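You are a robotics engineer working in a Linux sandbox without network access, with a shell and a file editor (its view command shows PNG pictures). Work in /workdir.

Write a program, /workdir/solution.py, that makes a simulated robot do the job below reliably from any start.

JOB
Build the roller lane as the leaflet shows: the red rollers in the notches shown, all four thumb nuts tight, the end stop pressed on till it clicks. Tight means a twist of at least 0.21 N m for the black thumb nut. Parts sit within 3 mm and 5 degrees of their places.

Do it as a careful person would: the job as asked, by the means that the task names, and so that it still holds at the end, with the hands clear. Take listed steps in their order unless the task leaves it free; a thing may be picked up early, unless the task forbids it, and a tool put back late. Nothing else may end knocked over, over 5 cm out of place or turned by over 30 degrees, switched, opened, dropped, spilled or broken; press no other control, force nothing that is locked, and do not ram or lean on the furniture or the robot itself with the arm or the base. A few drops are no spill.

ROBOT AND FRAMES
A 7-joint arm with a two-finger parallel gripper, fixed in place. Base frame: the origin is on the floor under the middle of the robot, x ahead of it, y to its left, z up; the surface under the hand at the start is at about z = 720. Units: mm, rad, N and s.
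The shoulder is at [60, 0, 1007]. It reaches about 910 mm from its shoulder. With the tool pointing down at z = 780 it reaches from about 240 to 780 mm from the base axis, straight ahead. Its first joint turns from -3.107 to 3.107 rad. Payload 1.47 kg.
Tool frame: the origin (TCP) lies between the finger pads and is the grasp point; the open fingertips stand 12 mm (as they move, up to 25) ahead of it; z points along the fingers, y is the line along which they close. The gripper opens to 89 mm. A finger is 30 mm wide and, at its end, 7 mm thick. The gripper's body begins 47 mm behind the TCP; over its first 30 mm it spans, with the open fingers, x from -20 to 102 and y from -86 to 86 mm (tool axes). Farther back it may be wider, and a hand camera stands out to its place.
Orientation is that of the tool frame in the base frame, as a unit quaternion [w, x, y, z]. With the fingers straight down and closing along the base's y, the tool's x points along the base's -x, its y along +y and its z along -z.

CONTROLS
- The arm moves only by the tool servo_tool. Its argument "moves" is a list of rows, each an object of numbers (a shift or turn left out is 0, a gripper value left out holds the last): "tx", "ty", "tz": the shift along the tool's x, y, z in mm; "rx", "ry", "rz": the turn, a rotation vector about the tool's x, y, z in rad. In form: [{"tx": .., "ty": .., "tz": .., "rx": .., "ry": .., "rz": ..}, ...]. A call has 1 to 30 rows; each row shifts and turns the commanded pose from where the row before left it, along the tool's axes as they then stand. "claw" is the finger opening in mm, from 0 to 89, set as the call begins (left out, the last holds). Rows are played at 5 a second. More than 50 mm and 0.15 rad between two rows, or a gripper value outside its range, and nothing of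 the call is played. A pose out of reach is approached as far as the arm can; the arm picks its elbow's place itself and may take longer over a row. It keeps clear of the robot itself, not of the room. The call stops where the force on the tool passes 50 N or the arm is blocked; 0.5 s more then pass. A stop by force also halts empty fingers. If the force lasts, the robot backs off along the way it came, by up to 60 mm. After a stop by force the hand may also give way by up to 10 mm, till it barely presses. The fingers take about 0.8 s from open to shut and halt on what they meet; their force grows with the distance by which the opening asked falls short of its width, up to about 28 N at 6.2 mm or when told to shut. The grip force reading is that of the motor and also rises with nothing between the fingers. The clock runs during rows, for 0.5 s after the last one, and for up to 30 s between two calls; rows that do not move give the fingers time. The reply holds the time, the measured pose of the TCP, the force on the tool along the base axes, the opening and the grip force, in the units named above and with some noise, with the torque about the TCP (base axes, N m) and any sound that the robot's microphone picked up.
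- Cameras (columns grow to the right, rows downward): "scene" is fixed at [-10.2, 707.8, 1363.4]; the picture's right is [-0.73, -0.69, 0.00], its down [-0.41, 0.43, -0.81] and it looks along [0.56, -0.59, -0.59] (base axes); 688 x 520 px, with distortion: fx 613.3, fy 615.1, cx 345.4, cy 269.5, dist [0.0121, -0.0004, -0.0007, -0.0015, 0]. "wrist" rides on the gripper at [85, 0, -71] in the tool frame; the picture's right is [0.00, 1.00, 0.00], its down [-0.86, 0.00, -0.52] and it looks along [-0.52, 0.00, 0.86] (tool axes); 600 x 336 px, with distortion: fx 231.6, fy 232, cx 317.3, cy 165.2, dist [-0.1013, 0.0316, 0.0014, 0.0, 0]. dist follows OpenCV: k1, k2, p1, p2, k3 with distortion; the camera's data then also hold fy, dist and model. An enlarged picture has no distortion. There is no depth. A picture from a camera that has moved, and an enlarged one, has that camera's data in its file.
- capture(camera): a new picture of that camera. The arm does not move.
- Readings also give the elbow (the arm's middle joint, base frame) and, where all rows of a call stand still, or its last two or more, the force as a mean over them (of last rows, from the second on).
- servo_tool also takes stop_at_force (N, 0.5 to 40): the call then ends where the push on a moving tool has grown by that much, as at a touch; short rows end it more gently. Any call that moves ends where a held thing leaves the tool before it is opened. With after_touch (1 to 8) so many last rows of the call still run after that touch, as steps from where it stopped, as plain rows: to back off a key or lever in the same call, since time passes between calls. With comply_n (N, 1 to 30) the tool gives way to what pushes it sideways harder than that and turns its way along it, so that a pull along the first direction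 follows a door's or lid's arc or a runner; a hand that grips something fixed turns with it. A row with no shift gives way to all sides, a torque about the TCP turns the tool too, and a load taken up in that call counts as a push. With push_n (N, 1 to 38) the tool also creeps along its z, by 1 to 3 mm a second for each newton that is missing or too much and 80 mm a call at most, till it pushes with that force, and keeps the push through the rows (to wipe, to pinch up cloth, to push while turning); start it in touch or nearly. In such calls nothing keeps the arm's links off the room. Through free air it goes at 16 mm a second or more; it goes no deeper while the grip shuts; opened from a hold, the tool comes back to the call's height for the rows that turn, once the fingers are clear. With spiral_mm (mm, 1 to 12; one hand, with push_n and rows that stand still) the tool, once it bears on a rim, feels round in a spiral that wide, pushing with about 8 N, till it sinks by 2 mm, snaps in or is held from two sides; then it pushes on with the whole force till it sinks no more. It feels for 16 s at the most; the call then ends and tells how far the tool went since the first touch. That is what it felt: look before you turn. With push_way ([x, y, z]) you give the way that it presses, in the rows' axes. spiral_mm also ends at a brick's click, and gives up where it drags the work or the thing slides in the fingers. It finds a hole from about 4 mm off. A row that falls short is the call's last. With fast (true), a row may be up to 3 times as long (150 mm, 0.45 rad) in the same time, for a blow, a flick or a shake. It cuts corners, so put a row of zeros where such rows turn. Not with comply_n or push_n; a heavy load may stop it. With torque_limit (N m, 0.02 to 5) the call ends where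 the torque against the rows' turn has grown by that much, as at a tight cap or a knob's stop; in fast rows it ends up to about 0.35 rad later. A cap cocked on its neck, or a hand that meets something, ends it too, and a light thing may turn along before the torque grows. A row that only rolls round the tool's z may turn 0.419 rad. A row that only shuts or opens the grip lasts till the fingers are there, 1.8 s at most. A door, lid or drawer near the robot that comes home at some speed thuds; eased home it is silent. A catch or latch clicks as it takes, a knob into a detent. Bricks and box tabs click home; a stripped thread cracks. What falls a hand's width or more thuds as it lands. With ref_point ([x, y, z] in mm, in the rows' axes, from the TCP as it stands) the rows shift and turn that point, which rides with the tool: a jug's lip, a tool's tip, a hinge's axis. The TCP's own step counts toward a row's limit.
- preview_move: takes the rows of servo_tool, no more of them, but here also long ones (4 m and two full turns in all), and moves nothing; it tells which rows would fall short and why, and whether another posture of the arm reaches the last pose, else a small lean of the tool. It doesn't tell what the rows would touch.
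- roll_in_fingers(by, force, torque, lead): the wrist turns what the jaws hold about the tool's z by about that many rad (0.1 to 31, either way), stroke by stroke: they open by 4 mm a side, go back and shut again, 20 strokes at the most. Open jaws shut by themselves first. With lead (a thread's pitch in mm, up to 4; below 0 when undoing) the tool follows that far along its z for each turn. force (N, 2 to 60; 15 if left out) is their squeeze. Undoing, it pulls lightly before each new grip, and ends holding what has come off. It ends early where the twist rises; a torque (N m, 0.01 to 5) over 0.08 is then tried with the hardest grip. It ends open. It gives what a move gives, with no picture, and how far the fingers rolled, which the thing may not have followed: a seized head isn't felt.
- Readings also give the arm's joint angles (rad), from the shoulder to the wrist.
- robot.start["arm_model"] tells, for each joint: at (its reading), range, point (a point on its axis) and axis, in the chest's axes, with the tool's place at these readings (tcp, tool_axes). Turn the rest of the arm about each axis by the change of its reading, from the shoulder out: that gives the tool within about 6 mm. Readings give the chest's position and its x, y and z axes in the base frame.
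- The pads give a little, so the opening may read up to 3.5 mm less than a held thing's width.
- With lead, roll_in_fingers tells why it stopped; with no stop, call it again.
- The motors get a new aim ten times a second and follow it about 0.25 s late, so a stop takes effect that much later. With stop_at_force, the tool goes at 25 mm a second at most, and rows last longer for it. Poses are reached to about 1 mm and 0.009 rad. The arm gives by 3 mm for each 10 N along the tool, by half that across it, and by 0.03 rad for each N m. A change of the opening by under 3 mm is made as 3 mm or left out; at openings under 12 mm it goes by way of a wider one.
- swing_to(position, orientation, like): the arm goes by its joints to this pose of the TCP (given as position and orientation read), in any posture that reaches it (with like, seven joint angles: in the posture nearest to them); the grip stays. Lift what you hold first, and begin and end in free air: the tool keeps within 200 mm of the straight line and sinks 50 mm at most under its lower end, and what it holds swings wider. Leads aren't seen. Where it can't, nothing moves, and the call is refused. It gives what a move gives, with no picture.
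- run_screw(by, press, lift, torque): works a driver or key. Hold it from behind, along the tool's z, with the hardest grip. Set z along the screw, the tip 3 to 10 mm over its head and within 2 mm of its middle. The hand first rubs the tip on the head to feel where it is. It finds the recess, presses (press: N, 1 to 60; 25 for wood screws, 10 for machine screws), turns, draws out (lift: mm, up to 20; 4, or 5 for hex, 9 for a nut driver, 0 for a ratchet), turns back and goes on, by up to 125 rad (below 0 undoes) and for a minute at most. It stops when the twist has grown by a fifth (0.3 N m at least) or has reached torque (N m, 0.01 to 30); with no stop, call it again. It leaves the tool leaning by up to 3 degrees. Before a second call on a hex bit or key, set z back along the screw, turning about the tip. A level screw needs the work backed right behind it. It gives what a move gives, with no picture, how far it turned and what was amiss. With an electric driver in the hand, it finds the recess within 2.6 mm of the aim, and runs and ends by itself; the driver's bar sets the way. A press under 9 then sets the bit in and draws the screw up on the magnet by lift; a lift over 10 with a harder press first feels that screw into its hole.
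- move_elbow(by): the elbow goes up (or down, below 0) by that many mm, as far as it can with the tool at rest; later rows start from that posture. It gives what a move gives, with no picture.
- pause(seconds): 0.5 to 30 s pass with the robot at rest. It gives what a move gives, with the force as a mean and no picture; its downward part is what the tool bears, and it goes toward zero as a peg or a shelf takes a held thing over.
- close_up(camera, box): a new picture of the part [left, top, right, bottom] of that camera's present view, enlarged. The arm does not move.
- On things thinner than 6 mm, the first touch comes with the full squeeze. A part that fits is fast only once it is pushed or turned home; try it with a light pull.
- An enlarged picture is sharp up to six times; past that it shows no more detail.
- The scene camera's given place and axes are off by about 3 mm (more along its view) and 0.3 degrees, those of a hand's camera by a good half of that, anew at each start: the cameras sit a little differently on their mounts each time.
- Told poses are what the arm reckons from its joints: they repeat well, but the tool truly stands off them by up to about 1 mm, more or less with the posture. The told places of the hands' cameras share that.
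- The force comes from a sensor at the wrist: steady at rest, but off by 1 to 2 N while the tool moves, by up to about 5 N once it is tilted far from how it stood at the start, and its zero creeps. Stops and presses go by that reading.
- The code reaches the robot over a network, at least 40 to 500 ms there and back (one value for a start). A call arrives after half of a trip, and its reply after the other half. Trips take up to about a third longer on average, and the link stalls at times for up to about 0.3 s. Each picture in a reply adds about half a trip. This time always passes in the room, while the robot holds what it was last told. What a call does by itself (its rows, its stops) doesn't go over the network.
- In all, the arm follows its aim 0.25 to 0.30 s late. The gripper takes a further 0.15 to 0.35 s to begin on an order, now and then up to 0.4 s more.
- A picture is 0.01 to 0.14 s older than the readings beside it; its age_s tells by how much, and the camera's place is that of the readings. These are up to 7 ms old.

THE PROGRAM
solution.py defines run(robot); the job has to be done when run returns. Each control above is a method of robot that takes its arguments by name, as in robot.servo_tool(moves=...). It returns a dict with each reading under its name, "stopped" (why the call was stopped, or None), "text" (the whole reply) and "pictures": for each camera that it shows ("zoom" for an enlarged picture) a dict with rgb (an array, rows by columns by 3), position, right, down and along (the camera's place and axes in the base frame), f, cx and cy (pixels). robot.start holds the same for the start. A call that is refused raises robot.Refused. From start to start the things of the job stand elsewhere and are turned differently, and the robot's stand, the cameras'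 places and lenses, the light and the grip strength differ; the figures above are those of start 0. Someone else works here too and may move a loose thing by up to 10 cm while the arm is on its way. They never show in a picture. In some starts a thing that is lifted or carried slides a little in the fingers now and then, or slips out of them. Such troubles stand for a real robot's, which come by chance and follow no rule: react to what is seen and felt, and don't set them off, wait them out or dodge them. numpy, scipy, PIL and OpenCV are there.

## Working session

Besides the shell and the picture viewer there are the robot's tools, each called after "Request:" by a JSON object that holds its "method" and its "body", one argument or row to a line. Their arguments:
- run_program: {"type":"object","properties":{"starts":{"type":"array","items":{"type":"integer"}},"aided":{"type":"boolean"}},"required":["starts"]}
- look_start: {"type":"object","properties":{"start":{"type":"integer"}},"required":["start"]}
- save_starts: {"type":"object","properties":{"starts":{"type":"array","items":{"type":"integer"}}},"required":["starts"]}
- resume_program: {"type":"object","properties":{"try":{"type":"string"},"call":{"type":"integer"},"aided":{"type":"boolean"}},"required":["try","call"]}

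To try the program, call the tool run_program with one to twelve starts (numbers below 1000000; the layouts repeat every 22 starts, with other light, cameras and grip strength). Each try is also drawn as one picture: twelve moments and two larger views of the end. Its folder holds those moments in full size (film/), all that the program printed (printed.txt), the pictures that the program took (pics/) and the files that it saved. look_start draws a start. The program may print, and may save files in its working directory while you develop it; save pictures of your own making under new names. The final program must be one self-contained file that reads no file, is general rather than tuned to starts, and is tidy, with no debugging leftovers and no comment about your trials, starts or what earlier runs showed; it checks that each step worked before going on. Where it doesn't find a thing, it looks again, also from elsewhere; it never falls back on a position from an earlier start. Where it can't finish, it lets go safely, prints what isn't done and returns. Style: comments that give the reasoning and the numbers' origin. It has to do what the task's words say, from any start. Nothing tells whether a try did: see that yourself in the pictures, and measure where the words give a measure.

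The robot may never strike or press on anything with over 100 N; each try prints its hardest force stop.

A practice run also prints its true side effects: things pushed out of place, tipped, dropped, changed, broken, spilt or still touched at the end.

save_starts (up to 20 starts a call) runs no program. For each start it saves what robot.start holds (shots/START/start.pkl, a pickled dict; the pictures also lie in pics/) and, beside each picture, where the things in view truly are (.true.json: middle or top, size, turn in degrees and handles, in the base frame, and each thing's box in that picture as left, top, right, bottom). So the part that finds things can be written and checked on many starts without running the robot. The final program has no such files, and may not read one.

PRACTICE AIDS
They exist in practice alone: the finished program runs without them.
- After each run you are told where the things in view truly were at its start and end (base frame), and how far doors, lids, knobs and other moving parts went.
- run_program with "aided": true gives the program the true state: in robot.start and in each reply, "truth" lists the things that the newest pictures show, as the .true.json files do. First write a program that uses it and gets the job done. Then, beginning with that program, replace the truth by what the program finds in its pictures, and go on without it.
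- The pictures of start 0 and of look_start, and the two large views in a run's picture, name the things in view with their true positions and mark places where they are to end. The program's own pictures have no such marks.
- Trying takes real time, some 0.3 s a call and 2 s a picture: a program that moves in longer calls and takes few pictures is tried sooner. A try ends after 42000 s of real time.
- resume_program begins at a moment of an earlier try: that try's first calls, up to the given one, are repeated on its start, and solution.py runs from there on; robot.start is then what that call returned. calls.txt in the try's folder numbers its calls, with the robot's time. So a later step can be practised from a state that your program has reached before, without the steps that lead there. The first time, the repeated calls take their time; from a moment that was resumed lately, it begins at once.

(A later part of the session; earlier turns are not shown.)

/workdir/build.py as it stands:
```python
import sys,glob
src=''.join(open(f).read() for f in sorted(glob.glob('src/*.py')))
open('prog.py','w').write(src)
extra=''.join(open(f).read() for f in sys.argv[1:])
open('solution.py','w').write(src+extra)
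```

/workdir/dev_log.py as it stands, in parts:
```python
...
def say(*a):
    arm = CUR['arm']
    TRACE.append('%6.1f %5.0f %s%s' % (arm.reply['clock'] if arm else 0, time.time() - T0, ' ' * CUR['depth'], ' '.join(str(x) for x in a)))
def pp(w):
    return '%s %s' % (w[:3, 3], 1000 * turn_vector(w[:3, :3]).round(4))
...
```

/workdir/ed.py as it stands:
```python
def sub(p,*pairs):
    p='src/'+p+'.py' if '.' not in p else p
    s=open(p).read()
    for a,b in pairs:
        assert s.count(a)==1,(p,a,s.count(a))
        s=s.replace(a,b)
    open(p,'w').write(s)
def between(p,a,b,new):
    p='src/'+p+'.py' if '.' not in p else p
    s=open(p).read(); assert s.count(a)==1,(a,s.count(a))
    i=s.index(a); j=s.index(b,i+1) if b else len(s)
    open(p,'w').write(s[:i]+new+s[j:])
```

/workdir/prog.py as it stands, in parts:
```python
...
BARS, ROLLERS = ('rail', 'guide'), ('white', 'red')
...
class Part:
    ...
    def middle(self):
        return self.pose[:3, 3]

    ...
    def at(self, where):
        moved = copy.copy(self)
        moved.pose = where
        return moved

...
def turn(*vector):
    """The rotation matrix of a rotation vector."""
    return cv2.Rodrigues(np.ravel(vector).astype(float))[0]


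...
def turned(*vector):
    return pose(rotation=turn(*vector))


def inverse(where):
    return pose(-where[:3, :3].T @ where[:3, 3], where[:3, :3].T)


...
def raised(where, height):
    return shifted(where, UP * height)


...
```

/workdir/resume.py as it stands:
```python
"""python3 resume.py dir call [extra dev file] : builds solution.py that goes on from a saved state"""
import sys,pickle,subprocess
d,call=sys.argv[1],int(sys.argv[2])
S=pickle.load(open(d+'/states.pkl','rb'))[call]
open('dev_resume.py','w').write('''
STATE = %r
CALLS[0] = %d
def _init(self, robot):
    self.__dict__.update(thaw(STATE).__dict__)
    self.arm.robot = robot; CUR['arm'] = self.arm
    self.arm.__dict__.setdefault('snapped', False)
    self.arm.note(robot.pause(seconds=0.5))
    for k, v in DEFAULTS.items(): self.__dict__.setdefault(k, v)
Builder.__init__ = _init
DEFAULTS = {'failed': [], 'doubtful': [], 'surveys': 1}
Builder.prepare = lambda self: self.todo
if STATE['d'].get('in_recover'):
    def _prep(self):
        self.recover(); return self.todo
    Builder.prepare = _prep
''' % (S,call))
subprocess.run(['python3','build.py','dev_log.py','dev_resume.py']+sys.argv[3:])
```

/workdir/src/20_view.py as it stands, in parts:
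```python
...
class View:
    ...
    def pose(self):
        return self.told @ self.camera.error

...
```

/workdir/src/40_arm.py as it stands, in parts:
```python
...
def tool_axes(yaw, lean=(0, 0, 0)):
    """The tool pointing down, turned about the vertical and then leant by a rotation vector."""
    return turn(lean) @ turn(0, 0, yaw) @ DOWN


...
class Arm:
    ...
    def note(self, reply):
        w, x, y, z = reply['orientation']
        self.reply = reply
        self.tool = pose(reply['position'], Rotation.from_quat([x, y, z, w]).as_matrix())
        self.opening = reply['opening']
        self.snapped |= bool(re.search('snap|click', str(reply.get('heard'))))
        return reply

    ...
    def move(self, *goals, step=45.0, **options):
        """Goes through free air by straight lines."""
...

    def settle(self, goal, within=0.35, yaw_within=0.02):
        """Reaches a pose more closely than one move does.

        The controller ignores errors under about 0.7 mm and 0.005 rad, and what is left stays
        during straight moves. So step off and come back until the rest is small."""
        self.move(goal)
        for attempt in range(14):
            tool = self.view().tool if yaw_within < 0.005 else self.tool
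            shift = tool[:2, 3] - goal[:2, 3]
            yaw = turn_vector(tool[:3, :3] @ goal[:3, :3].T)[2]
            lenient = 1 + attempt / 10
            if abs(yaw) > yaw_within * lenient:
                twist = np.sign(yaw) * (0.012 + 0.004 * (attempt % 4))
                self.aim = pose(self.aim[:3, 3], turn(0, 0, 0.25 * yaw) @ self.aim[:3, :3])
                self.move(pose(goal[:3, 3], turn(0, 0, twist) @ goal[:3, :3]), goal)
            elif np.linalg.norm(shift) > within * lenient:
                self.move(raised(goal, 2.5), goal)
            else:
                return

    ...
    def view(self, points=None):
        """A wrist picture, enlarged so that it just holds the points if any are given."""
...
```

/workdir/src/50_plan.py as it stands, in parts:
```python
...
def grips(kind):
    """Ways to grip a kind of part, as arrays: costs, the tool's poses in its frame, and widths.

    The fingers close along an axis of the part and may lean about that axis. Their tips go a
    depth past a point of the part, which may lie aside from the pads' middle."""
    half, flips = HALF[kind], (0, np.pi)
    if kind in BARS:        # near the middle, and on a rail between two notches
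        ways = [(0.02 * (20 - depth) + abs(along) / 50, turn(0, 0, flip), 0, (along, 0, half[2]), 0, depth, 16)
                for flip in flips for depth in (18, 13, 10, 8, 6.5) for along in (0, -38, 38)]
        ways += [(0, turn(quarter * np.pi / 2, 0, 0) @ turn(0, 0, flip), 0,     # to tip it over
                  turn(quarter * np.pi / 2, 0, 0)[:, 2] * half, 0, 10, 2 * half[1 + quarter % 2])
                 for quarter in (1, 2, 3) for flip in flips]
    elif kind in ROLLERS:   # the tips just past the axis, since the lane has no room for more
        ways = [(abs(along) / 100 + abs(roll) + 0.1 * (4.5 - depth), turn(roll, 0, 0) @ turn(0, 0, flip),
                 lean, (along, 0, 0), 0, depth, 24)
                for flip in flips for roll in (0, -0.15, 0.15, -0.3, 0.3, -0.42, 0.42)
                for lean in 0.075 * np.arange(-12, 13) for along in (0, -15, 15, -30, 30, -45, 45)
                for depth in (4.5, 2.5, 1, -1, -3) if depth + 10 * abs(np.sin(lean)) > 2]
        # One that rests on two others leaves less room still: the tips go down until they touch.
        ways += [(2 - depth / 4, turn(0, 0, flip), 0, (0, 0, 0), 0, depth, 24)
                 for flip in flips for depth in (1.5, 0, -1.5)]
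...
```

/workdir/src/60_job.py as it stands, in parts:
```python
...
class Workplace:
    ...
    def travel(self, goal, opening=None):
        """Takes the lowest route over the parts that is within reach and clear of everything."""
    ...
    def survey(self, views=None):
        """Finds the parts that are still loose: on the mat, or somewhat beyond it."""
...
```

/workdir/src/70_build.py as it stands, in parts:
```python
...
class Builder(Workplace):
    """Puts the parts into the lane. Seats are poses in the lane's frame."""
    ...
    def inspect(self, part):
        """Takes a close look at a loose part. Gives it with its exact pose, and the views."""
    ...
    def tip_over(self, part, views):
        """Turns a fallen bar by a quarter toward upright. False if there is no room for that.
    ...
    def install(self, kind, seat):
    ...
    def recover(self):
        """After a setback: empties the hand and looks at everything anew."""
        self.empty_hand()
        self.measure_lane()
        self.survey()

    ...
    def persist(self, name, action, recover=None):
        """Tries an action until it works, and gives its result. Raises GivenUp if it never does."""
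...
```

```bash
cd /workdir && sed -i 's/def settle(self, goal, within=0.35, yaw_within=0.02):/def settle(self, goal, within, yaw_within=0.02):/' src/40_arm.py && cat > dev_x.py <<'E'
ATTEMPTS = 3
def _prep2(self):
    self.persist('rail', lambda: self.install(*self.todo[0]), self.recover)
    arm = self.arm
    for y, yaw in ((200, 0.5), (-250, 1.5), (100, 1.0), (300, 1.5), (-300, 0.5)):
        self.travel(pose((560, y, 880), tool_axes(np.pi * yaw)))
        before, j, t = arm.view().tool, arm.reply['joint angles'], arm.reply['clock']
        r = arm.note(arm.robot.move_elbow(by=300.0))
        say('elbow', j, '->', r['joint angles'], r['elbow'], r['stopped'], 'dt', r['clock'] - t, pp(inverse(before) @ arm.view().tool), r['text'][-200:].replace('\n', '|') if y == 200 else '')
        arm.move(raised(arm.aim, 20))
        say('after', pp(inverse(arm.aim) @ arm.view().tool))
    # throw a guide onto its side, then try to stand it up again
    part, views = self.inspect(max([p for p in self.loose if p.kind == 'guide'], key=lambda p: p.middle[0]))
    part = part.at(part.pose @ turned(np.pi / 2, 0, 0)); self.loose[-1] = part
    self.tip_over(part, views)
    self.recover()
    for part in [p for p in self.loose if p.fallen]:
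        part, views = self.inspect(part)
        self.tip_over(part, views)
        self.survey()
    say([(p.kind, p.fallen) for p in self.loose if p.kind in BARS])
    return []
Builder.prepare = _prep2
E
python3 resume.py runs/026_start33 146 dev_x.py; python3 -c "import solution"
```

```text
(no output)
```

Request:
{"method": "resume_program", "body": {
  "try": "026_start33",
  "call": 146
}}

```text
start 33: the program ran to its end; ended at 533 s after 81 calls; force stops 0; side effects: none; picture: runs/027_start33/film.png
truly, at the start (base frame, mm): notched rail middle [509.0, -30.0, 740.0], turned -90.0 degrees; yellow guide middle [427.0, -30.0, 734.0], turned -90.0 degrees; notched rail middle [468.0, -30.0, 740.0], turned -90.0 degrees; yellow guide middle [387.0, -30.0, 734.0], turned -90.0 degrees; white roller middle [511.0, 310.0, 738.0], turned -90.0 degrees; red brake roller middle [563.0, -370.0, 738.0], turned -90.0 degrees; white roller middle [407.0, 310.0, 738.0], turned -90.0 degrees; white roller middle [459.0, -370.0, 738.0], turned -90.0 degrees; red brake roller middle [563.0, 310.0, 738.0], turned -90.0 degrees; white roller middle [615.0, -370.0, 738.0], turned -90.0 degrees; white roller middle [459.0, 310.0, 738.0], turned -90.0 degrees; white roller middle [511.0, -370.0, 738.0], turned -90.0 degrees; white roller middle [615.0, 310.0, 738.0], turned -90.0 degrees; white roller middle [407.0, -370.0, 738.0], turned -90.0 degrees; black thumb nut middle [694.0, 239.0, 734.0], turned -138.0 degrees; black thumb nut middle [665.0, 294.0, 734.0], turned -126.0 degrees
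truly, at the end (base frame, mm): notched rail middle [519.0, -30.0, 734.0], turned -90.0 degrees; yellow guide middle [427.0, -30.0, 734.0], turned -90.0 degrees; notched rail middle [696.0, -31.0, 746.0], turned -90.0 degrees; yellow guide middle [387.0, -30.0, 734.0], turned -90.0 degrees; white roller middle [511.0, 310.0, 738.0], turned -90.0 degrees; red brake roller middle [563.0, -370.0, 738.0], turned -90.0 degrees; white roller middle [407.0, 310.0, 738.0], turned -90.0 degrees; white roller middle [459.0, -370.0, 738.0], turned -90.0 degrees; red brake roller middle [563.0, 310.0, 738.0], turned -90.0 degrees; white roller middle [615.0, -370.0, 738.0], turned -90.0 degrees; white roller middle [459.0, 310.0, 738.0], turned -90.0 degrees; white roller middle [511.0, -370.0, 738.0], turned -90.0 degrees; white roller middle [615.0, 310.0, 738.0], turned -90.0 degrees; white roller middle [407.0, -370.0, 738.0], turned -90.0 degrees; black thumb nut middle [694.0, 239.0, 734.0], turned -138.0 degrees; black thumb nut middle [665.0, 294.0, 734.0], turned -126.0 degrees
rail: the hand had no room to grip it
rail: the hand had no room to grip it
rail: the hand had no room to grip it
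Gave up at: rail. Not built: anything.
calls 227 real 546
```

```bash
cd /workdir && python3 - <<'E'
from ed import *
sub('50_plan',
("""        ways += [(0, turn(quarter * np.pi / 2, 0, 0) @ turn(0, 0, flip), 0,     # to tip it over
                  turn(quarter * np.pi / 2, 0, 0)[:, 2] * half, 0, 10, 2 * half[1 + quarter % 2])
                 for quarter in (1, 2, 3) for flip in flips]
""","""        ways += [(1 - depth / 10, turn(quarter * np.pi / 2, 0, 0) @ turn(0, 0, flip), 0,   # to tip it over
                  turn(quarter * np.pi / 2, 0, 0)[:, 2] * half, 0, depth, 2 * half[1 + quarter % 2])
                 for quarter in (1, 2, 3) for flip in flips for depth in (10, 7)]
"""))
E
sed -i 's/^ATTEMPTS = 3/ATTEMPTS = 4/' dev_x.py; python3 resume.py runs/026_start33 146 dev_x.py; python3 -c "import solution"
```

```text
(no output)
```

Request:
{"method": "resume_program", "body": {
  "try": "026_start33",
  "call": 146
}}

```text
start 33: the program ran to its end; ended at 676 s after 156 calls; force stops 0; side effects: none; picture: runs/028_start33/film.png
truly, at the start (base frame, mm): notched rail middle [509.0, -30.0, 740.0], turned -90.0 degrees; yellow guide middle [427.0, -30.0, 734.0], turned -90.0 degrees; notched rail middle [468.0, -30.0, 740.0], turned -90.0 degrees; yellow guide middle [387.0, -30.0, 734.0], turned -90.0 degrees; white roller middle [511.0, 310.0, 738.0], turned -90.0 degrees; red brake roller middle [563.0, -370.0, 738.0], turned -90.0 degrees; white roller middle [407.0, 310.0, 738.0], turned -90.0 degrees; white roller middle [459.0, -370.0, 738.0], turned -90.0 degrees; red brake roller middle [563.0, 310.0, 738.0], turned -90.0 degrees; white roller middle [615.0, -370.0, 738.0], turned -90.0 degrees; white roller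 middle [459.0, 310.0, 738.0], turned -90.0 degrees; white roller middle [511.0, -370.0, 738.0], turned -90.0 degrees; white roller middle [615.0, 310.0, 738.0], turned -90.0 degrees; white roller middle [407.0, -370.0, 738.0], turned -90.0 degrees; black thumb nut middle [694.0, 239.0, 734.0], turned -138.0 degrees; black thumb nut middle [665.0, 294.0, 734.0], turned -126.0 degrees
truly, at the end (base frame, mm): notched rail middle [476.0, -30.0, 734.0], turned -90.0 degrees; yellow guide middle [427.0, -30.0, 734.0], turned -90.0 degrees; notched rail middle [696.0, -31.0, 746.0], turned -90.0 degrees; yellow guide middle [387.0, -30.0, 734.0], turned -90.0 degrees; white roller middle [511.0, 310.0, 738.0], turned -90.0 degrees; red brake roller middle [563.0, -370.0, 738.0], turned -90.0 degrees; white roller middle [407.0, 310.0, 738.0], turned -90.0 degrees; white roller middle [459.0, -370.0, 738.0], turned -90.0 degrees; red brake roller middle [563.0, 310.0, 738.0], turned -90.0 degrees; white roller middle [615.0, -370.0, 738.0], turned -90.0 degrees; white roller middle [459.0, 310.0, 738.0], turned -90.0 degrees; white roller middle [511.0, -370.0, 738.0], turned -90.0 degrees; white roller middle [615.0, 310.0, 738.0], turned -90.0 degrees; white roller middle [407.0, -370.0, 738.0], turned -90.0 degrees; black thumb nut middle [694.0, 239.0, 734.0], turned -138.0 degrees; black thumb nut middle [665.0, 294.0, 734.0], turned -126.0 degrees
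rail: it had fallen over
rail: it had fallen over
rail: the hand has no room to set it down
rail: it had fallen over
Gave up at: rail. Not built: anything.
calls 302 real 488
```

```bash
cd /workdir && ls && wc -l src/*.py && ls runs | tail -30
```

```text
ba0.py
ba2.py
build.py
cal.pkl
cal2.pkl
crop.py
dev_chaos.py
dev_collect.py
dev_log.py
dev_resume.py
dev_x.py
e1.py
e2.py
ed.py
ends.py
exp.py
hs.py
lastrun.sh
lib0.py
lib1.py
m2.py
mont.py
off.py
pics
prog.py
qs.py
resume.py
rs.py
runs
shots
show.py
showp.py
solution.py
src
src_bak1
src_bak2
src_bak3
start0
t1.py
t10.py
t11.py
t12.py
t13.py
t14.py
t15.py
t16.py
t17.py
t18.py
t19.py
t2.py
t20.py
t21.py
t22.py
t23.py
t24.py
t25.py
t26.py
t27.py
t28.py
t29.py
t3.py
t30.py
t31.py
t4.py
t5.py
t6.py
t7.py
t8.py
t9.py
tr.py
truth.py
v
zs.py
   219 src/10_head.py
   357 src/20_view.py
   208 src/30_find.py
    41 src/35_leaflet.py
   232 src/40_arm.py
   192 src/50_plan.py
   215 src/60_job.py
   504 src/70_build.py
  1968 total
020_start1
020_start10
020_start11
020_start2
020_start3
020_start4
020_start5
020_start6
020_start7
020_start8
020_start9
021_start3
022_start22
023_start22
024_start22
025_start22
026_start10
026_start2
026_start22
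026_start23
026_start26
026_start28
026_start29
026_start3
026_start33
026_start5
026_start8
026_start9
027_start33
028_start33
```

```bash
cd /workdir && cat src/70_build.py
```

```text
# ---------------------------------------------------------------------------------------------
# Building
# ---------------------------------------------------------------------------------------------
# The quality that a part has at the least in a close-up.
SURE = {'rail': 0.75, 'guide': 0.75, 'stop': 0.7, 'white': 0.55, 'red': 0.55, 'nut': 0.72}
# How far a part may be off in the fingers. The flat pads fix its place across them and two of
# its turns. A guide shows nothing by which to tell its place along itself.
IN_HAND = {'rail': (3, 0.7, 2, 0.01, 0.03, 0.002), 'guide': (0.01, 0.7, 2, 0.01, 0.03, 0.002),
           'white': (5, 0.7, 2, 1e-4, 0.08, 0.02), 'red': (5, 0.7, 2, 1e-4, 0.08, 0.02),
           'nut': (0.5, 2, 2, 0.04, 0.04, 1e-4), 'stop': (2, 2, 2, 0.05, 0.05, 0.05)}
# How far over its seat a part first meets the lane: at the studs' tops, the rails' or the tab's.
ENTRY = {'rail': STUD_TOP, 'guide': STUD_TOP - 28, 'white': 12.0, 'red': 12.0,
         'nut': STUD_TOP - 44 - THREAD, 'stop': 2 * TAB_HALF[2]}
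# How closely it is lined up there, in mm and rad. A bar's holes leave 1 mm round studs that are
# 410 mm apart, while the notches' chamfers lead a roller in.
PRECISION = {'rail': (0.35, 0.0015), 'guide': (0.35, 0.0015), 'white': (0.9, 0.02),
             'red': (0.9, 0.02), 'nut': (0.4, 0.02), 'stop': (0.4, 0.02)}
ATTEMPTS = 8
TIGHT = 0.3         # N m: the task's 0.21 with a margin for the error of the wrist's reading


def roller_seat(x):
    return pose((x, 0, AXLE_Z), turn(0, 0, np.pi / 2))


def offset(part, goal):
    """How far a part is from a goal: in mm, and in rad about the axes that tell."""
    miss = inverse(goal) @ part.pose
    axes = {'nut': [2], 'white': [0], 'red': [0]}.get(part.kind, [0, 2])
    return (np.linalg.norm(miss[:3, 3]),
            max(np.arccos(min(1, miss[2, 2] if axis == 2 else abs(miss[0, 0]))) for axis in axes))


class Builder(Workplace):
    """Puts the parts into the lane. Seats are poses in the lane's frame."""

    def __init__(self, robot):
        super().__init__(robot)
        self.origin = None          # where the held part lay
        self.width = 0.0            # and the width by which it is held
        self.at_seat = False        # whether a part may have been left on the present seat
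        self.failed = []            # the tool's poses for grips that did not work

    def inspect(self, part):
        """Takes a close look at a loose part. Gives it with its exact pose, and the views."""
        views = self.close_views(part)
        seen = best_fit(views, ways_to_lie(part), ROUGH[part.kind], (7, 5, 3, 2, 1.5, 1))
        self.loose = [other for other in self.loose if other is not part]
        if min(support([view], seen) for view in views) < 0.8 * SURE[part.kind] or not has_colour(views, seen):
            self.refuted.append(part)
            if part.quality > SURE[part.kind] + 0.1:    # it was plain to see, so it has been moved
                raise Setback('it is not where it was seen')
            return None, views
        if part.kind == 'stop':
            seen = self.right_way_up(seen)
        if part.kind == 'nut' and abs(seen.pose[2, 2]) > np.cos(0.13):
            # So small a tilt is the pictures' error: a nut rests flat, or tipped onto its rim.
            flat = turn_onto(seen.pose[:3, 2], UP * np.sign(seen.pose[2, 2])) @ seen.pose[:3, :3]
            seen = fit(views, seen.at(pose(seen.middle, flat)), (2, 2, 2, 1e-4, 1e-4, 1e-4), (1.5, 1, 1))
        self.loose.append(seen)
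        return seen, views

    def right_way_up(self, stop):
        """Sets the end stop's z to point away from its socket, which shows as a dark hollow."""
        if stop.pose[:3, 2] @ (UP - 0.5 * unit(stop.middle * (1, 1, 0))) < 0:
            stop = stop.at(stop.pose @ turned(np.pi, 0, 0))     # z now points up, or at the robot
        end, axis = stop.pose @ pose((0, 0, HALF['stop'][2])), stop.pose[:3, 2]
        yaw = self.yaw_along(stop.pose[:3, 1])
        view = self.look(end[:3, 3], 200, yaw, slant=-axis * (1, 1, 0), points=stop.corners(5))
        hollow, rim = (np.median(view.colours(carry(end, [(x, y, 0) for x in (-3, 0, 3) for y in ys]))[:, 0])
                       for ys in ((-7, 0, 7), (-22, -18, 18, 22)))
        return stop.at(stop.pose @ turned(np.pi * (abs(np.log(hollow / rim)) > 0.2), 0, 0))

    def pick(self, part, views, goals):
        """Picks a part up by a grip with which it can be set down at one of the goals."""
        arm, failed = self.arm, self.failed
        firm = (0.4, 0.4, 0.4) + (0.001 if abs(part.pose[2, 2]) > 0.999 and part.kind == 'nut' else 0.4,) * 3
        for _ in range(3):
            grip = plan_grip(arm, self.room(), part, goals, failed)
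            if not grip:
                raise Setback('the hand has no room to grip it')
            _, tool, opening, self.width = grip
            self.failed = failed + [tool]
            self.travel(backed(tool, APPROACH), opening)
            view = arm.view(part.corners(10))       # it may have been moved meanwhile
            seen = fit(views + [view], part, np.multiply(ROUGH[part.kind], firm), (2.5, 1.5, 1))
            if support([view], seen) < 0.3:
                raise Setback('it is no longer where it was')
            tool = seen.pose @ inverse(part.pose) @ tool
            moved = np.abs(seen.corners() - part.corners()).max()
            self.loose[self.loose.index(part)] = part = seen
            if moved < 2.5:
                break
        arm.move(backed(tool, APPROACH - 5), rest=0)
        left = arm.feel(tool, 5.0, step=4.0)
        if left > 4:
            arm.move(backed(arm.aim, APPROACH - left))
            raise Setback('the fingers met something')
        if arm.reply['stopped']:        # they touch the table: do not scrape along it
            arm.move(raised(arm.aim, 1.0))
        arm.grip(0)
        if abs(arm.opening - self.width + 1) > 3.5:     # the pads give by up to 3.5 mm
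            self.let_go(opening)
            raise Setback('the fingers missed it')
        # Closing has squared the part up between the pads.
        hold = inverse(arm.tool) @ part.pose
        closing = (inverse(part.pose) @ tool)[:3, 1]
        hold = pose(hold[:3, 3] * (1, 0, 1), turn_onto(hold[:3, :3] @ closing, np.array([0, 1.0, 0])) @ hold[:3, :3])
        self.loose.remove(part)
        self.held, self.origin, arm.holding = part.at(hold), part.pose, True
        arm.move(raised(arm.aim, 8), raised(arm.aim, 45), step=12.0)
        self.failed = failed

    def let_go(self, opening):
        arm, self.held = self.arm, None
        arm.grip(opening)
        # A hand that leans toward the robot may not reach all the way back.
        ways = (backed(arm.aim, distance) for distance in (APPROACH, 45, 30))
        arm.move(next((way for way in ways if arm.reaches(way, 0.5, roll=False)), backed(arm.aim, 20)), step=20.0)

    def measure_hold(self):
        """Measures how the part sits in the fingers, where it may have slid. Gives the view."""
        held = self.held.at(self.arm.tool @ self.held.pose)
        view = self.arm.view(held.corners(8))
        held, slack = held.at(view.tool @ self.held.pose), IN_HAND[held.kind]
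        seen = fit([view], held, slack, (3, 2, 1.5, 1, 1))
        if seen.quality < 1.2 * SURE[held.kind]:
            slid = [held.at(view.tool @ pose((x, 0, z), turn(0, tilt, 0)) @ self.held.pose)
                    for x in (0, -5, 5)[:1 if held.kind == 'guide' else 3] for z in (0, 4) for tilt in (0, -0.12, 0.12)]
            other = best_fit([view], slid, np.multiply(slack, (1.5, 1, 1.5, 1, 2, 1)), (6, 4, 3, 2, 1.5, 1, 1))
            seen = other if other.quality > seen.quality + 0.05 else seen
        if seen.quality < 0.7 * SURE[held.kind]:
            raise Setback('it does not sit in the fingers as it should')
        miss = inverse(held.pose) @ seen.pose
        if held.kind == 'guide' and abs(miss[2, 3]) < 4.5 and abs(miss[2, 0]) < 0.025:
            # A dark fringe makes a guide look wider, and so nearer and tilted, by that much.
            seen.pose = held.pose @ pose((0, miss[1, 3], 0), turn(0, 0, heading(miss[:3, 0])))
        self.held = seen.at(inverse(view.tool) @ seen.pose)
        return view

    def release_for(self, goals):
        release = plan_release(self.arm, self.room(), self.held, self.width, goals, self.arm.aim)
        if not release:
            raise Setback('the hand has no room to set it down')
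        return release[1:]

    def touch_down(self, goals):
        """Lowers the held part onto the table at one of the goals. Gives the opening to let go."""
        tool, opening = self.release_for(goals)
        self.travel(raised(tool, 40))
        self.arm.feel(raised(tool, -2), 4.0, step=3.0)
        return opening

    def set_down(self, goals):
        """Lays the held part on the table at one of the goals, and gives it as it lies."""
        opening = self.touch_down(goals)
        self.loose.append(self.held.at(self.arm.tool @ self.held.pose))
        self.let_go(opening)
        return self.loose[-1]

    def fetch(self, kind, seat):
        """Picks up the handiest part of a kind, if need be after laying it down another way."""
        room, goals = self.room(), [self.lane.pose @ seat]

        def difficulty(part):
            others = room.without(part).points
            crowding = 30 - np.clip(part.gap_to(others[others[:, 2] > TABLE + 8]).min(), 0, 30)
            in_the_way = room.floor(part.middle) > self.lane.middle[2] - 1      # it lies on the lane
            return (crowding / 100 - part.quality - in_the_way
                    + np.linalg.norm(part.middle - goals[0][:3, 3]) / 2000)

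        sure, doubtful = ([part for part in parts if part.kind == kind] for parts in (self.loose, self.doubtful))
        awkward = None
        for part in sorted(sure, key=difficulty) + doubtful[:5]:
            for _ in range(4):      # turning a part right over takes two stops on the way
                part, views = self.inspect(part)
                if not part:
                    break
                if plan_grip(self.arm, self.room(), part, goals):
                    return self.pick(part, views, goals)
                places = self.stopover(part, goals)
                if not places:
                    awkward = part, views
                    break
                self.pick(part, views, places)
                part = self.set_down(places)
        if not awkward:
            raise Setback('none is to be seen')
        if awkward[0].fallen and self.tip_over(*awkward):
            raise Setback('it had fallen over')
        self.drag_clear(awkward[0])
        raise Setback('the hand had no room to grip it')

    def free_places(self, part, up):
        """For each free spot of the mat, a part's poses there with its axis `up` pointing up."""
        room, height = self.room().without(part), np.abs(up) @ HALF[part.kind]
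        # Before the lane and beside it, but not on the chocks between which the rollers lay.
        spots = [(0, 85), (-330, -120), (330, -120)] + [(0, y) for y in (135, 60, 110, 35)]
        if part.kind not in BARS:
            spots += itertools.product((-110, 110, -200, 200), (85, 135, 40))
        for x, y in spots:
            places = [pose(carry(self.mat.pose, (x, y, height)), turn(0, 0, yaw) @ turn_onto(up, UP))
                      for yaw in np.radians(range(0, 360, 30))]
            places = [place for place in places if part.at(place).gap_to(room.points).min() > 18
                      and np.ptp(room.floor(part.at(place).corners())) == 0]
            if places:
                yield places

    def stopover(self, part, goals):
        """Free places to which a part can be moved now, and from which it can go on; or [].

        A nut that lay on its head is held by a corner of the pads. To stand it on its rim, the
        pads' other corner has to stay clear of the mat, so it is let go a few mm above that."""
        arm, room = self.arm, self.room()
        if part.fallen or not plan_grip(arm, room, part, [raised(part.pose, 4)]):
            return []
        ups = np.eye(3)[::-1] if part.kind in ('nut', 'stop') else [UP]
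        upright = next(self.free_places(part, UP), goals)
        for onward, drop, up in itertools.product((goals, upright), (0, 4, 7), ups):
            for places in itertools.islice(self.free_places(part, up), 4):
                if plan_grip(arm, room, part, [raised(place, drop) for place in places]):
                    places = [raised(place, drop) for place in places
                              if plan_grip(arm, room.without(part), part.at(place), onward)]
                    if places and plan_grip(arm, room, part, places):
                        return places
        return []

    def tip_over(self, part, views):
        """Turns a fallen bar by a quarter toward upright. False if there is no room for that.

        It can be rolled onto an edge by 29 degrees before a finger meets the mat. A rail
        balances only at 60, so the jaws open a little and the upper one draws it over,
        rising by a quarter of its way as the bar's corner does."""
        arm, lying = self.arm, np.round(part.pose[2, :3]) * (0, 1, 1)
        up = np.cos(0.5) * lying + np.sin(0.5) * (UP if lying[1] else np.array([0, 1.0, 0]))
        ways = [(plan_grip(arm, self.room(), part, places), places)
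                for places in self.free_places(part, unit(up))]
        ways = [(grip[0], places) for grip, places in ways if grip]
        if ways:
            places = min(ways, key=lambda way: way[0])[1]
            self.pick(part, views, places)
            self.touch_down(places)
            arm.grip(self.width + 3)
            back = -unit(arm.aim[:3, 2] * (1, 1, 0))
            arm.move(shifted(arm.aim, 24 * (back + UP / 4)), step=3.0)
            self.let_go(self.width + 10)
        return bool(ways)

    def drag_clear(self, part):
        """Drags a part away from its neighbours, with the shut fingertips on its top."""
        arm, room = self.arm, self.room().without(part)
        heights = part.surface()[:, 2]
        others = room.points[room.points[:, 2] > heights.min() + 3]
        top = part.middle * (1, 1, 0) + UP * (heights.max() + tip_reach(0))
        across = heading(part.pose[:3, 0]) + np.pi / 2
        step = 180 if part.kind in BARS + ROLLERS else 30
        way = max((turn(0, 0, across + angle)[:, 0] for angle in np.radians(range(0, 360, step))),
                  key=lambda way: part.at(shifted(part.pose, 14 * way)).gap_to(others).min())
        for ahead, flip in itertools.product((-7, 0, 5, 10), (0, np.pi)):
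            tool = pose(top + ahead * way, tool_axes(self.yaw_along(way) + flip))
            if arm.reaches(tool) and min(room.way_in(shifted(tool, way * on - 4 * UP), SHUT, 1) for on in (0, 28)) > 1:
                self.travel(raised(tool, 35), SHUT)
                arm.feel(raised(tool, -4), 3.0)
                pressed = raised(arm.aim, -3)       # about 5 N
                arm.move(pressed, shifted(pressed, 28 * way), step=4.0)
                return arm.move(raised(arm.aim, APPROACH), step=20.0)

    def insert(self, seat):
        """Lowers the held part onto its seat and lets go of it."""
        arm, kind = self.arm, self.held.kind
        hover = ENTRY[kind] + 25
        for attempt in range(4):
            if attempt:
                self.measure_lane()
            self.travel(raised(self.release_for([self.lane.pose @ seat])[0], hover))
            self.measure_hold()
            self.check_lane(seat)
            tool, opening = self.release_for([self.lane.pose @ seat])
            self.travel(raised(tool, hover))
            if arm.feel(raised(tool, ENTRY[kind] + 6), 6.0, step=4.0) > 4:
                raise Setback('something is in its way')
            arm.settle(raised(tool, ENTRY[kind] + 4), *PRECISION[kind])
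            self.at_seat, arm.snapped = True, False
            if self.lower(tool):
                return self.let_go(opening)
            arm.move(raised(tool, hover), step=10.0)
        raise Setback('it does not go in')

    def check_lane(self, seat):
        """Makes sure from where the hand is that the lane still stands where it was measured."""
        view = self.arm.view()
        view.hide(carry(view.tool, self.held.corners(1.0)))
        seen = fit([view], self.lane, slides(2, 0.005), (4, 2.5, 1.5, 1))
        if seen.quality < 0.35 or np.linalg.norm((seen.pose - self.lane.pose) @ seat[:, 3]) > 1.2:
            self.measure_lane()

    def lower(self, tool):
        """Feels the held part down to its seat. False if it is caught on the way."""
        arm, kind = self.arm, self.held.kind
        if kind in BARS:
            # A bar that rests on one stud hardly pushes back, but it pries at the wrist.
            _, before = arm.load()
            if arm.feel(raised(tool, ENTRY[kind] - 5), 4.0, step=1.5) > 2:
                return False
            if np.linalg.norm(arm.load()[1] - before) > 0.15:
                return False
        # Once they are half way on, a bar or nut stays on its studs and the end stop on its tab.
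        enough = {'nut': 5.0, 'stop': 11.0, 'rail': 6.0, 'guide': 6.0}.get(kind, 2.0)
        arm.feel(raised(tool, -2), 4.0, step=3.0 if kind in BARS else 1.5)
        if arm.tool[2, 3] - tool[2, 3] > enough:
            if kind in ('nut', 'stop'):
                arm.find_hole(6.0)
            else:
                arm.feel(raised(tool, -2), 7.0, step=1.5)
        return arm.tool[2, 3] - tool[2, 3] <= enough

    def seen_on_seat(self, kind, seat, views, play=0.0):
        """The part on a seat, within the task's 3 mm and 5 degrees and up to `play` higher; or None."""
        goal = self.lane.pose @ seat
        slack = (1.5, 1.5, 1.5, 1e-4 if kind in ROLLERS else 0.02, 0.02, 1e-4 if kind == 'nut' else 0.02)
        seen = best_fit(views, [Part(kind, raised(goal, up)) for up in np.arange(0, play + 1, 3)], slack, (3, 2, 1.5, 1))
        distance, angle = offset(seen, raised(goal, np.clip(seen.middle[2] - goal[2, 3], 0, play)))
        if seen.quality > SURE[kind] + 0.03 and distance < 3 and angle < np.radians(5) and has_colour(views, seen):
            return seen
        return None

    def confirm(self, kind, seat):
        """Measures the lane anew, and notes the part as built if it sits on its seat."""
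        if kind not in ROLLERS:     # those are too light a touch to move the plate
            self.lane.built.append(Part(kind, seat))
            try:
                views = self.measure_lane()
            finally:
                self.lane.built.pop()
        if kind not in BARS:
            views = self.close_views(Part(kind, self.lane.pose @ seat))
        seen = self.seen_on_seat(kind, seat, views)
        if not seen:
            raise Setback('it does not sit in its place')
        self.lane.built.append(seen.at(inverse(self.lane.pose) @ seen.pose))

    def tighten(self, seat):
        """Screws down the nut that sits on the stud over a seat."""
        arm, stud = self.arm, carry(self.lane.pose, seat[:3, 3])
        # With their tips 8 mm over the guide, the fingers hold the head all the way down.
        tool = pose(stud + UP * tip_reach(28), tool_axes(np.pi + heading(stud)))
        self.travel(raised(tool, 34), 42)
        arm.settle(raised(tool, 20), 0.4)
        if arm.feel(tool, 5.0) > 3:
            raise Setback('the fingers met something')
        tight = False
        for _ in range(8):      # a call rolls about 17 rad, and the thread takes 38
            # The nut is tight once a fresh grip meets the twist at once, or slips just short of it.
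            reply = arm.roll(1.0 if tight else 31.0, TIGHT)
            slip = re.search(r'about ([\d.]+) N m', str(reply['stopped']))
            again, tight = tight, 'torque' in str(reply['stopped']) or bool(slip and float(slip[1]) > 0.8 * TIGHT)
            if tight and again and abs(reply['fingers rolled']) < 0.5:
                return arm.move(raised(arm.aim, APPROACH), step=20.0)
            if arm.opening < 30:
                raise Setback('the fingers missed it')
            arm.move(tool)      # the hand wanders by a millimetre or two in each call
        raise Setback('it does not come tight')

    def press(self, seat):
        """Presses the end stop home with the shut fingers."""
        arm = self.arm
        top = carry(self.lane.pose @ seat, (0, 0, HALF['stop'][2]))
        tool = pose(top + UP * tip_reach(0), tool_axes(self.yaw_along(self.lane.pose[:3, 0])))
        if not arm.snapped:
            self.travel(raised(tool, 35), SHUT)
            arm.move(raised(tool, 14), step=12.0)
            zero = arm.load()[0]
            if arm.feel(raised(tool, -8), 3.0) > 3:
                arm.bear_down(zero, 43.0)       # a push fit takes up to 35 N; the arm stops at 50
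            arm.move(raised(arm.aim, APPROACH), step=20.0)
        if not arm.snapped:
            raise Setback('it does not click')

    def slide(self, roller, shift):
        """Shifts a seated roller along its axis. The fingertips go just past its widest."""
        arm, width = self.arm, 2 * HALF[roller.kind][1]
        tool = pose(roller.middle + UP * (tip_reach(width) - 1),
                    tool_axes(self.yaw_along(roller.pose[:3, 0])))
        self.travel(raised(tool, 40), width + 6)
        arm.settle(raised(tool, 20), 0.6)
        if arm.feel(tool, 4.0) > 3:
            raise Setback('the fingers met something')
        arm.grip(0)
        arm.move(shifted(arm.aim, shift * roller.pose[:3, 0]))
        self.let_go(width + 6)

    def centre_rollers(self):
        """Slides back the rollers that have crept along their axes as the nuts shook the plate."""
        self.measure_lane()
        yaw = self.yaw_along(self.lane.pose[:3, 0])
        for notches in (NOTCHES[:3], NOTCHES[3:7], NOTCHES[7:]):
            seats = [Part('white', self.lane.pose @ roller_seat(x)) for x in notches]
            frame = np.vstack([seat.corners(6) for seat in seats])
            for limit in (1.2, 1.5, 2.0, 2.5):      # the task allows 3 mm
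                view = self.look(frame.mean(axis=0), 220, yaw, off=0.25, points=frame)
                seen = [fit([view], seat, (4, 1, 0.5, 1e-4, 0.003, 0.01), (5, 3, 2, 1, 1))
                        for seat in seats]
                if min(roller.quality for roller in seen) < 0.7 * SURE['white']:
                    raise Setback('a roller is not to be seen in its notch')
                shifts = [(seat.middle - roller.middle) @ seat.pose[:3, 0]
                          for seat, roller in zip(seats, seen)]
                if np.abs(shifts).max() < limit:
                    break
                for roller, shift in zip(seen, shifts):
                    if abs(shift) >= limit:
                        self.slide(roller, shift)
            else:
                raise Setback('a roller stays off centre')

    def install(self, kind, seat):
        loose_seat = raised(seat, THREAD) if kind == 'nut' else seat
        seated = self.at_seat and self.seen_on_seat(kind, seat, self.close_views(Part(kind, self.lane.pose @ seat)),
                                                    play=12.0 * (kind in ('nut', 'stop')))
        if seated:                  # it went in at an earlier attempt
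            self.loose = [part for part in self.loose if seated.gap_to(part.middle) > 8]
        else:
            self.at_seat = False
            self.fetch(kind, loose_seat)
            self.insert(loose_seat)
        if kind == 'nut':
            self.tighten(seat)
        elif kind == 'stop':
            self.press(seat)
        self.confirm(kind, seat)
        self.at_seat = False

    def empty_hand(self):
        """Lays a held part back where it was or on a free spot, and raises the hand."""
        arm = self.arm
        arm.follow(arm.path(arm.aim, raised(arm.aim, max(0.0, SAFE - self.lowest(arm.aim))), 12.0))
        if self.held and arm.holding:
            places = [self.origin] + next(self.free_places(self.held, UP), [])
            # If it has slid so deep into the fingers that they meet the table first, it drops a little.
            for drop in (0, 5, 12):
                goals = [raised(place, drop) for place in places]
                if plan_release(arm, self.room(), self.held, self.width, goals, arm.aim):
                    break
            self.set_down(goals)
        self.held = None
        self.straighten()

    def recover(self):
        """After a setback: empties the hand and looks at everything anew."""
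        self.empty_hand()
        self.measure_lane()
        self.survey()

    def prepare(self):
        """Finds the plate and the parts, and reads the leaflet. Gives its steps as (kind, seat)."""
        self.find_lane()
        views = self.overlook()
        reds = self.read_leaflet(views)
        self.calibrate()
        self.mat = fit(views, Part('mat', self.lane.pose @ pose((0, MAT_Y, -PLATE))),
                       slides(8, 0.02), (8, 5, 3, 2))
        self.survey(views)
        rail, guide, nut = 2 * HALF['rail'][2], 2 * HALF['guide'][2], 2 * HALF['nut'][2]
        sides = (-STUD_Y, STUD_Y)
        notches = reds + [notch for notch in range(len(NOTCHES)) if notch not in reds]
        return ([('rail', pose((0, y, rail / 2))) for y in sides]
                + [('red' if notch in reds else 'white', roller_seat(NOTCHES[notch])) for notch in notches]
                + [('guide', pose((0, y, rail + guide / 2))) for y in sides]
                + [('nut', pose((x, y, rail + guide + nut / 2))) for x, y in STUDS]
                + [('stop', pose((TAB_X, 0, HALF['stop'][2])))])

    def persist(self, name, action, recover=None):
        """Tries an action until it works, and gives its result. Raises GivenUp if it never does."""
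        for attempt in range(ATTEMPTS):
            try:
                if attempt and recover:
                    recover()
                return action()
            # A picture that shows too little can also leave the arithmetic without an answer.
            except (Setback, self.arm.robot.Refused, ValueError, LookupError, ArithmeticError, cv2.error) as setback:
                print('%s: %s' % (name, setback))
        raise GivenUp(name)


def run(robot):
    builder = Builder(robot)
    steps = []
    try:
        steps = builder.persist('getting ready', builder.prepare)
        while steps:
            kind, seat = steps[0]
            if kind == 'stop':      # it will leave the fingers no room at the first roller
                builder.persist('centring the rollers', builder.centre_rollers, builder.recover)
            builder.persist(NAMES[kind], lambda: builder.install(kind, seat), builder.recover)
            steps.pop(0)
        print('The lane is built.')
    except GivenUp as step:
        print('Gave up at: %s. Not built: %s.'
              % (step, ', '.join(NAMES[kind] for kind, _ in steps) or 'anything'))
    try:
        builder.persist('clearing the hand', builder.empty_hand)
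    except GivenUp:
        print('The hand could not be drawn clear.')
```

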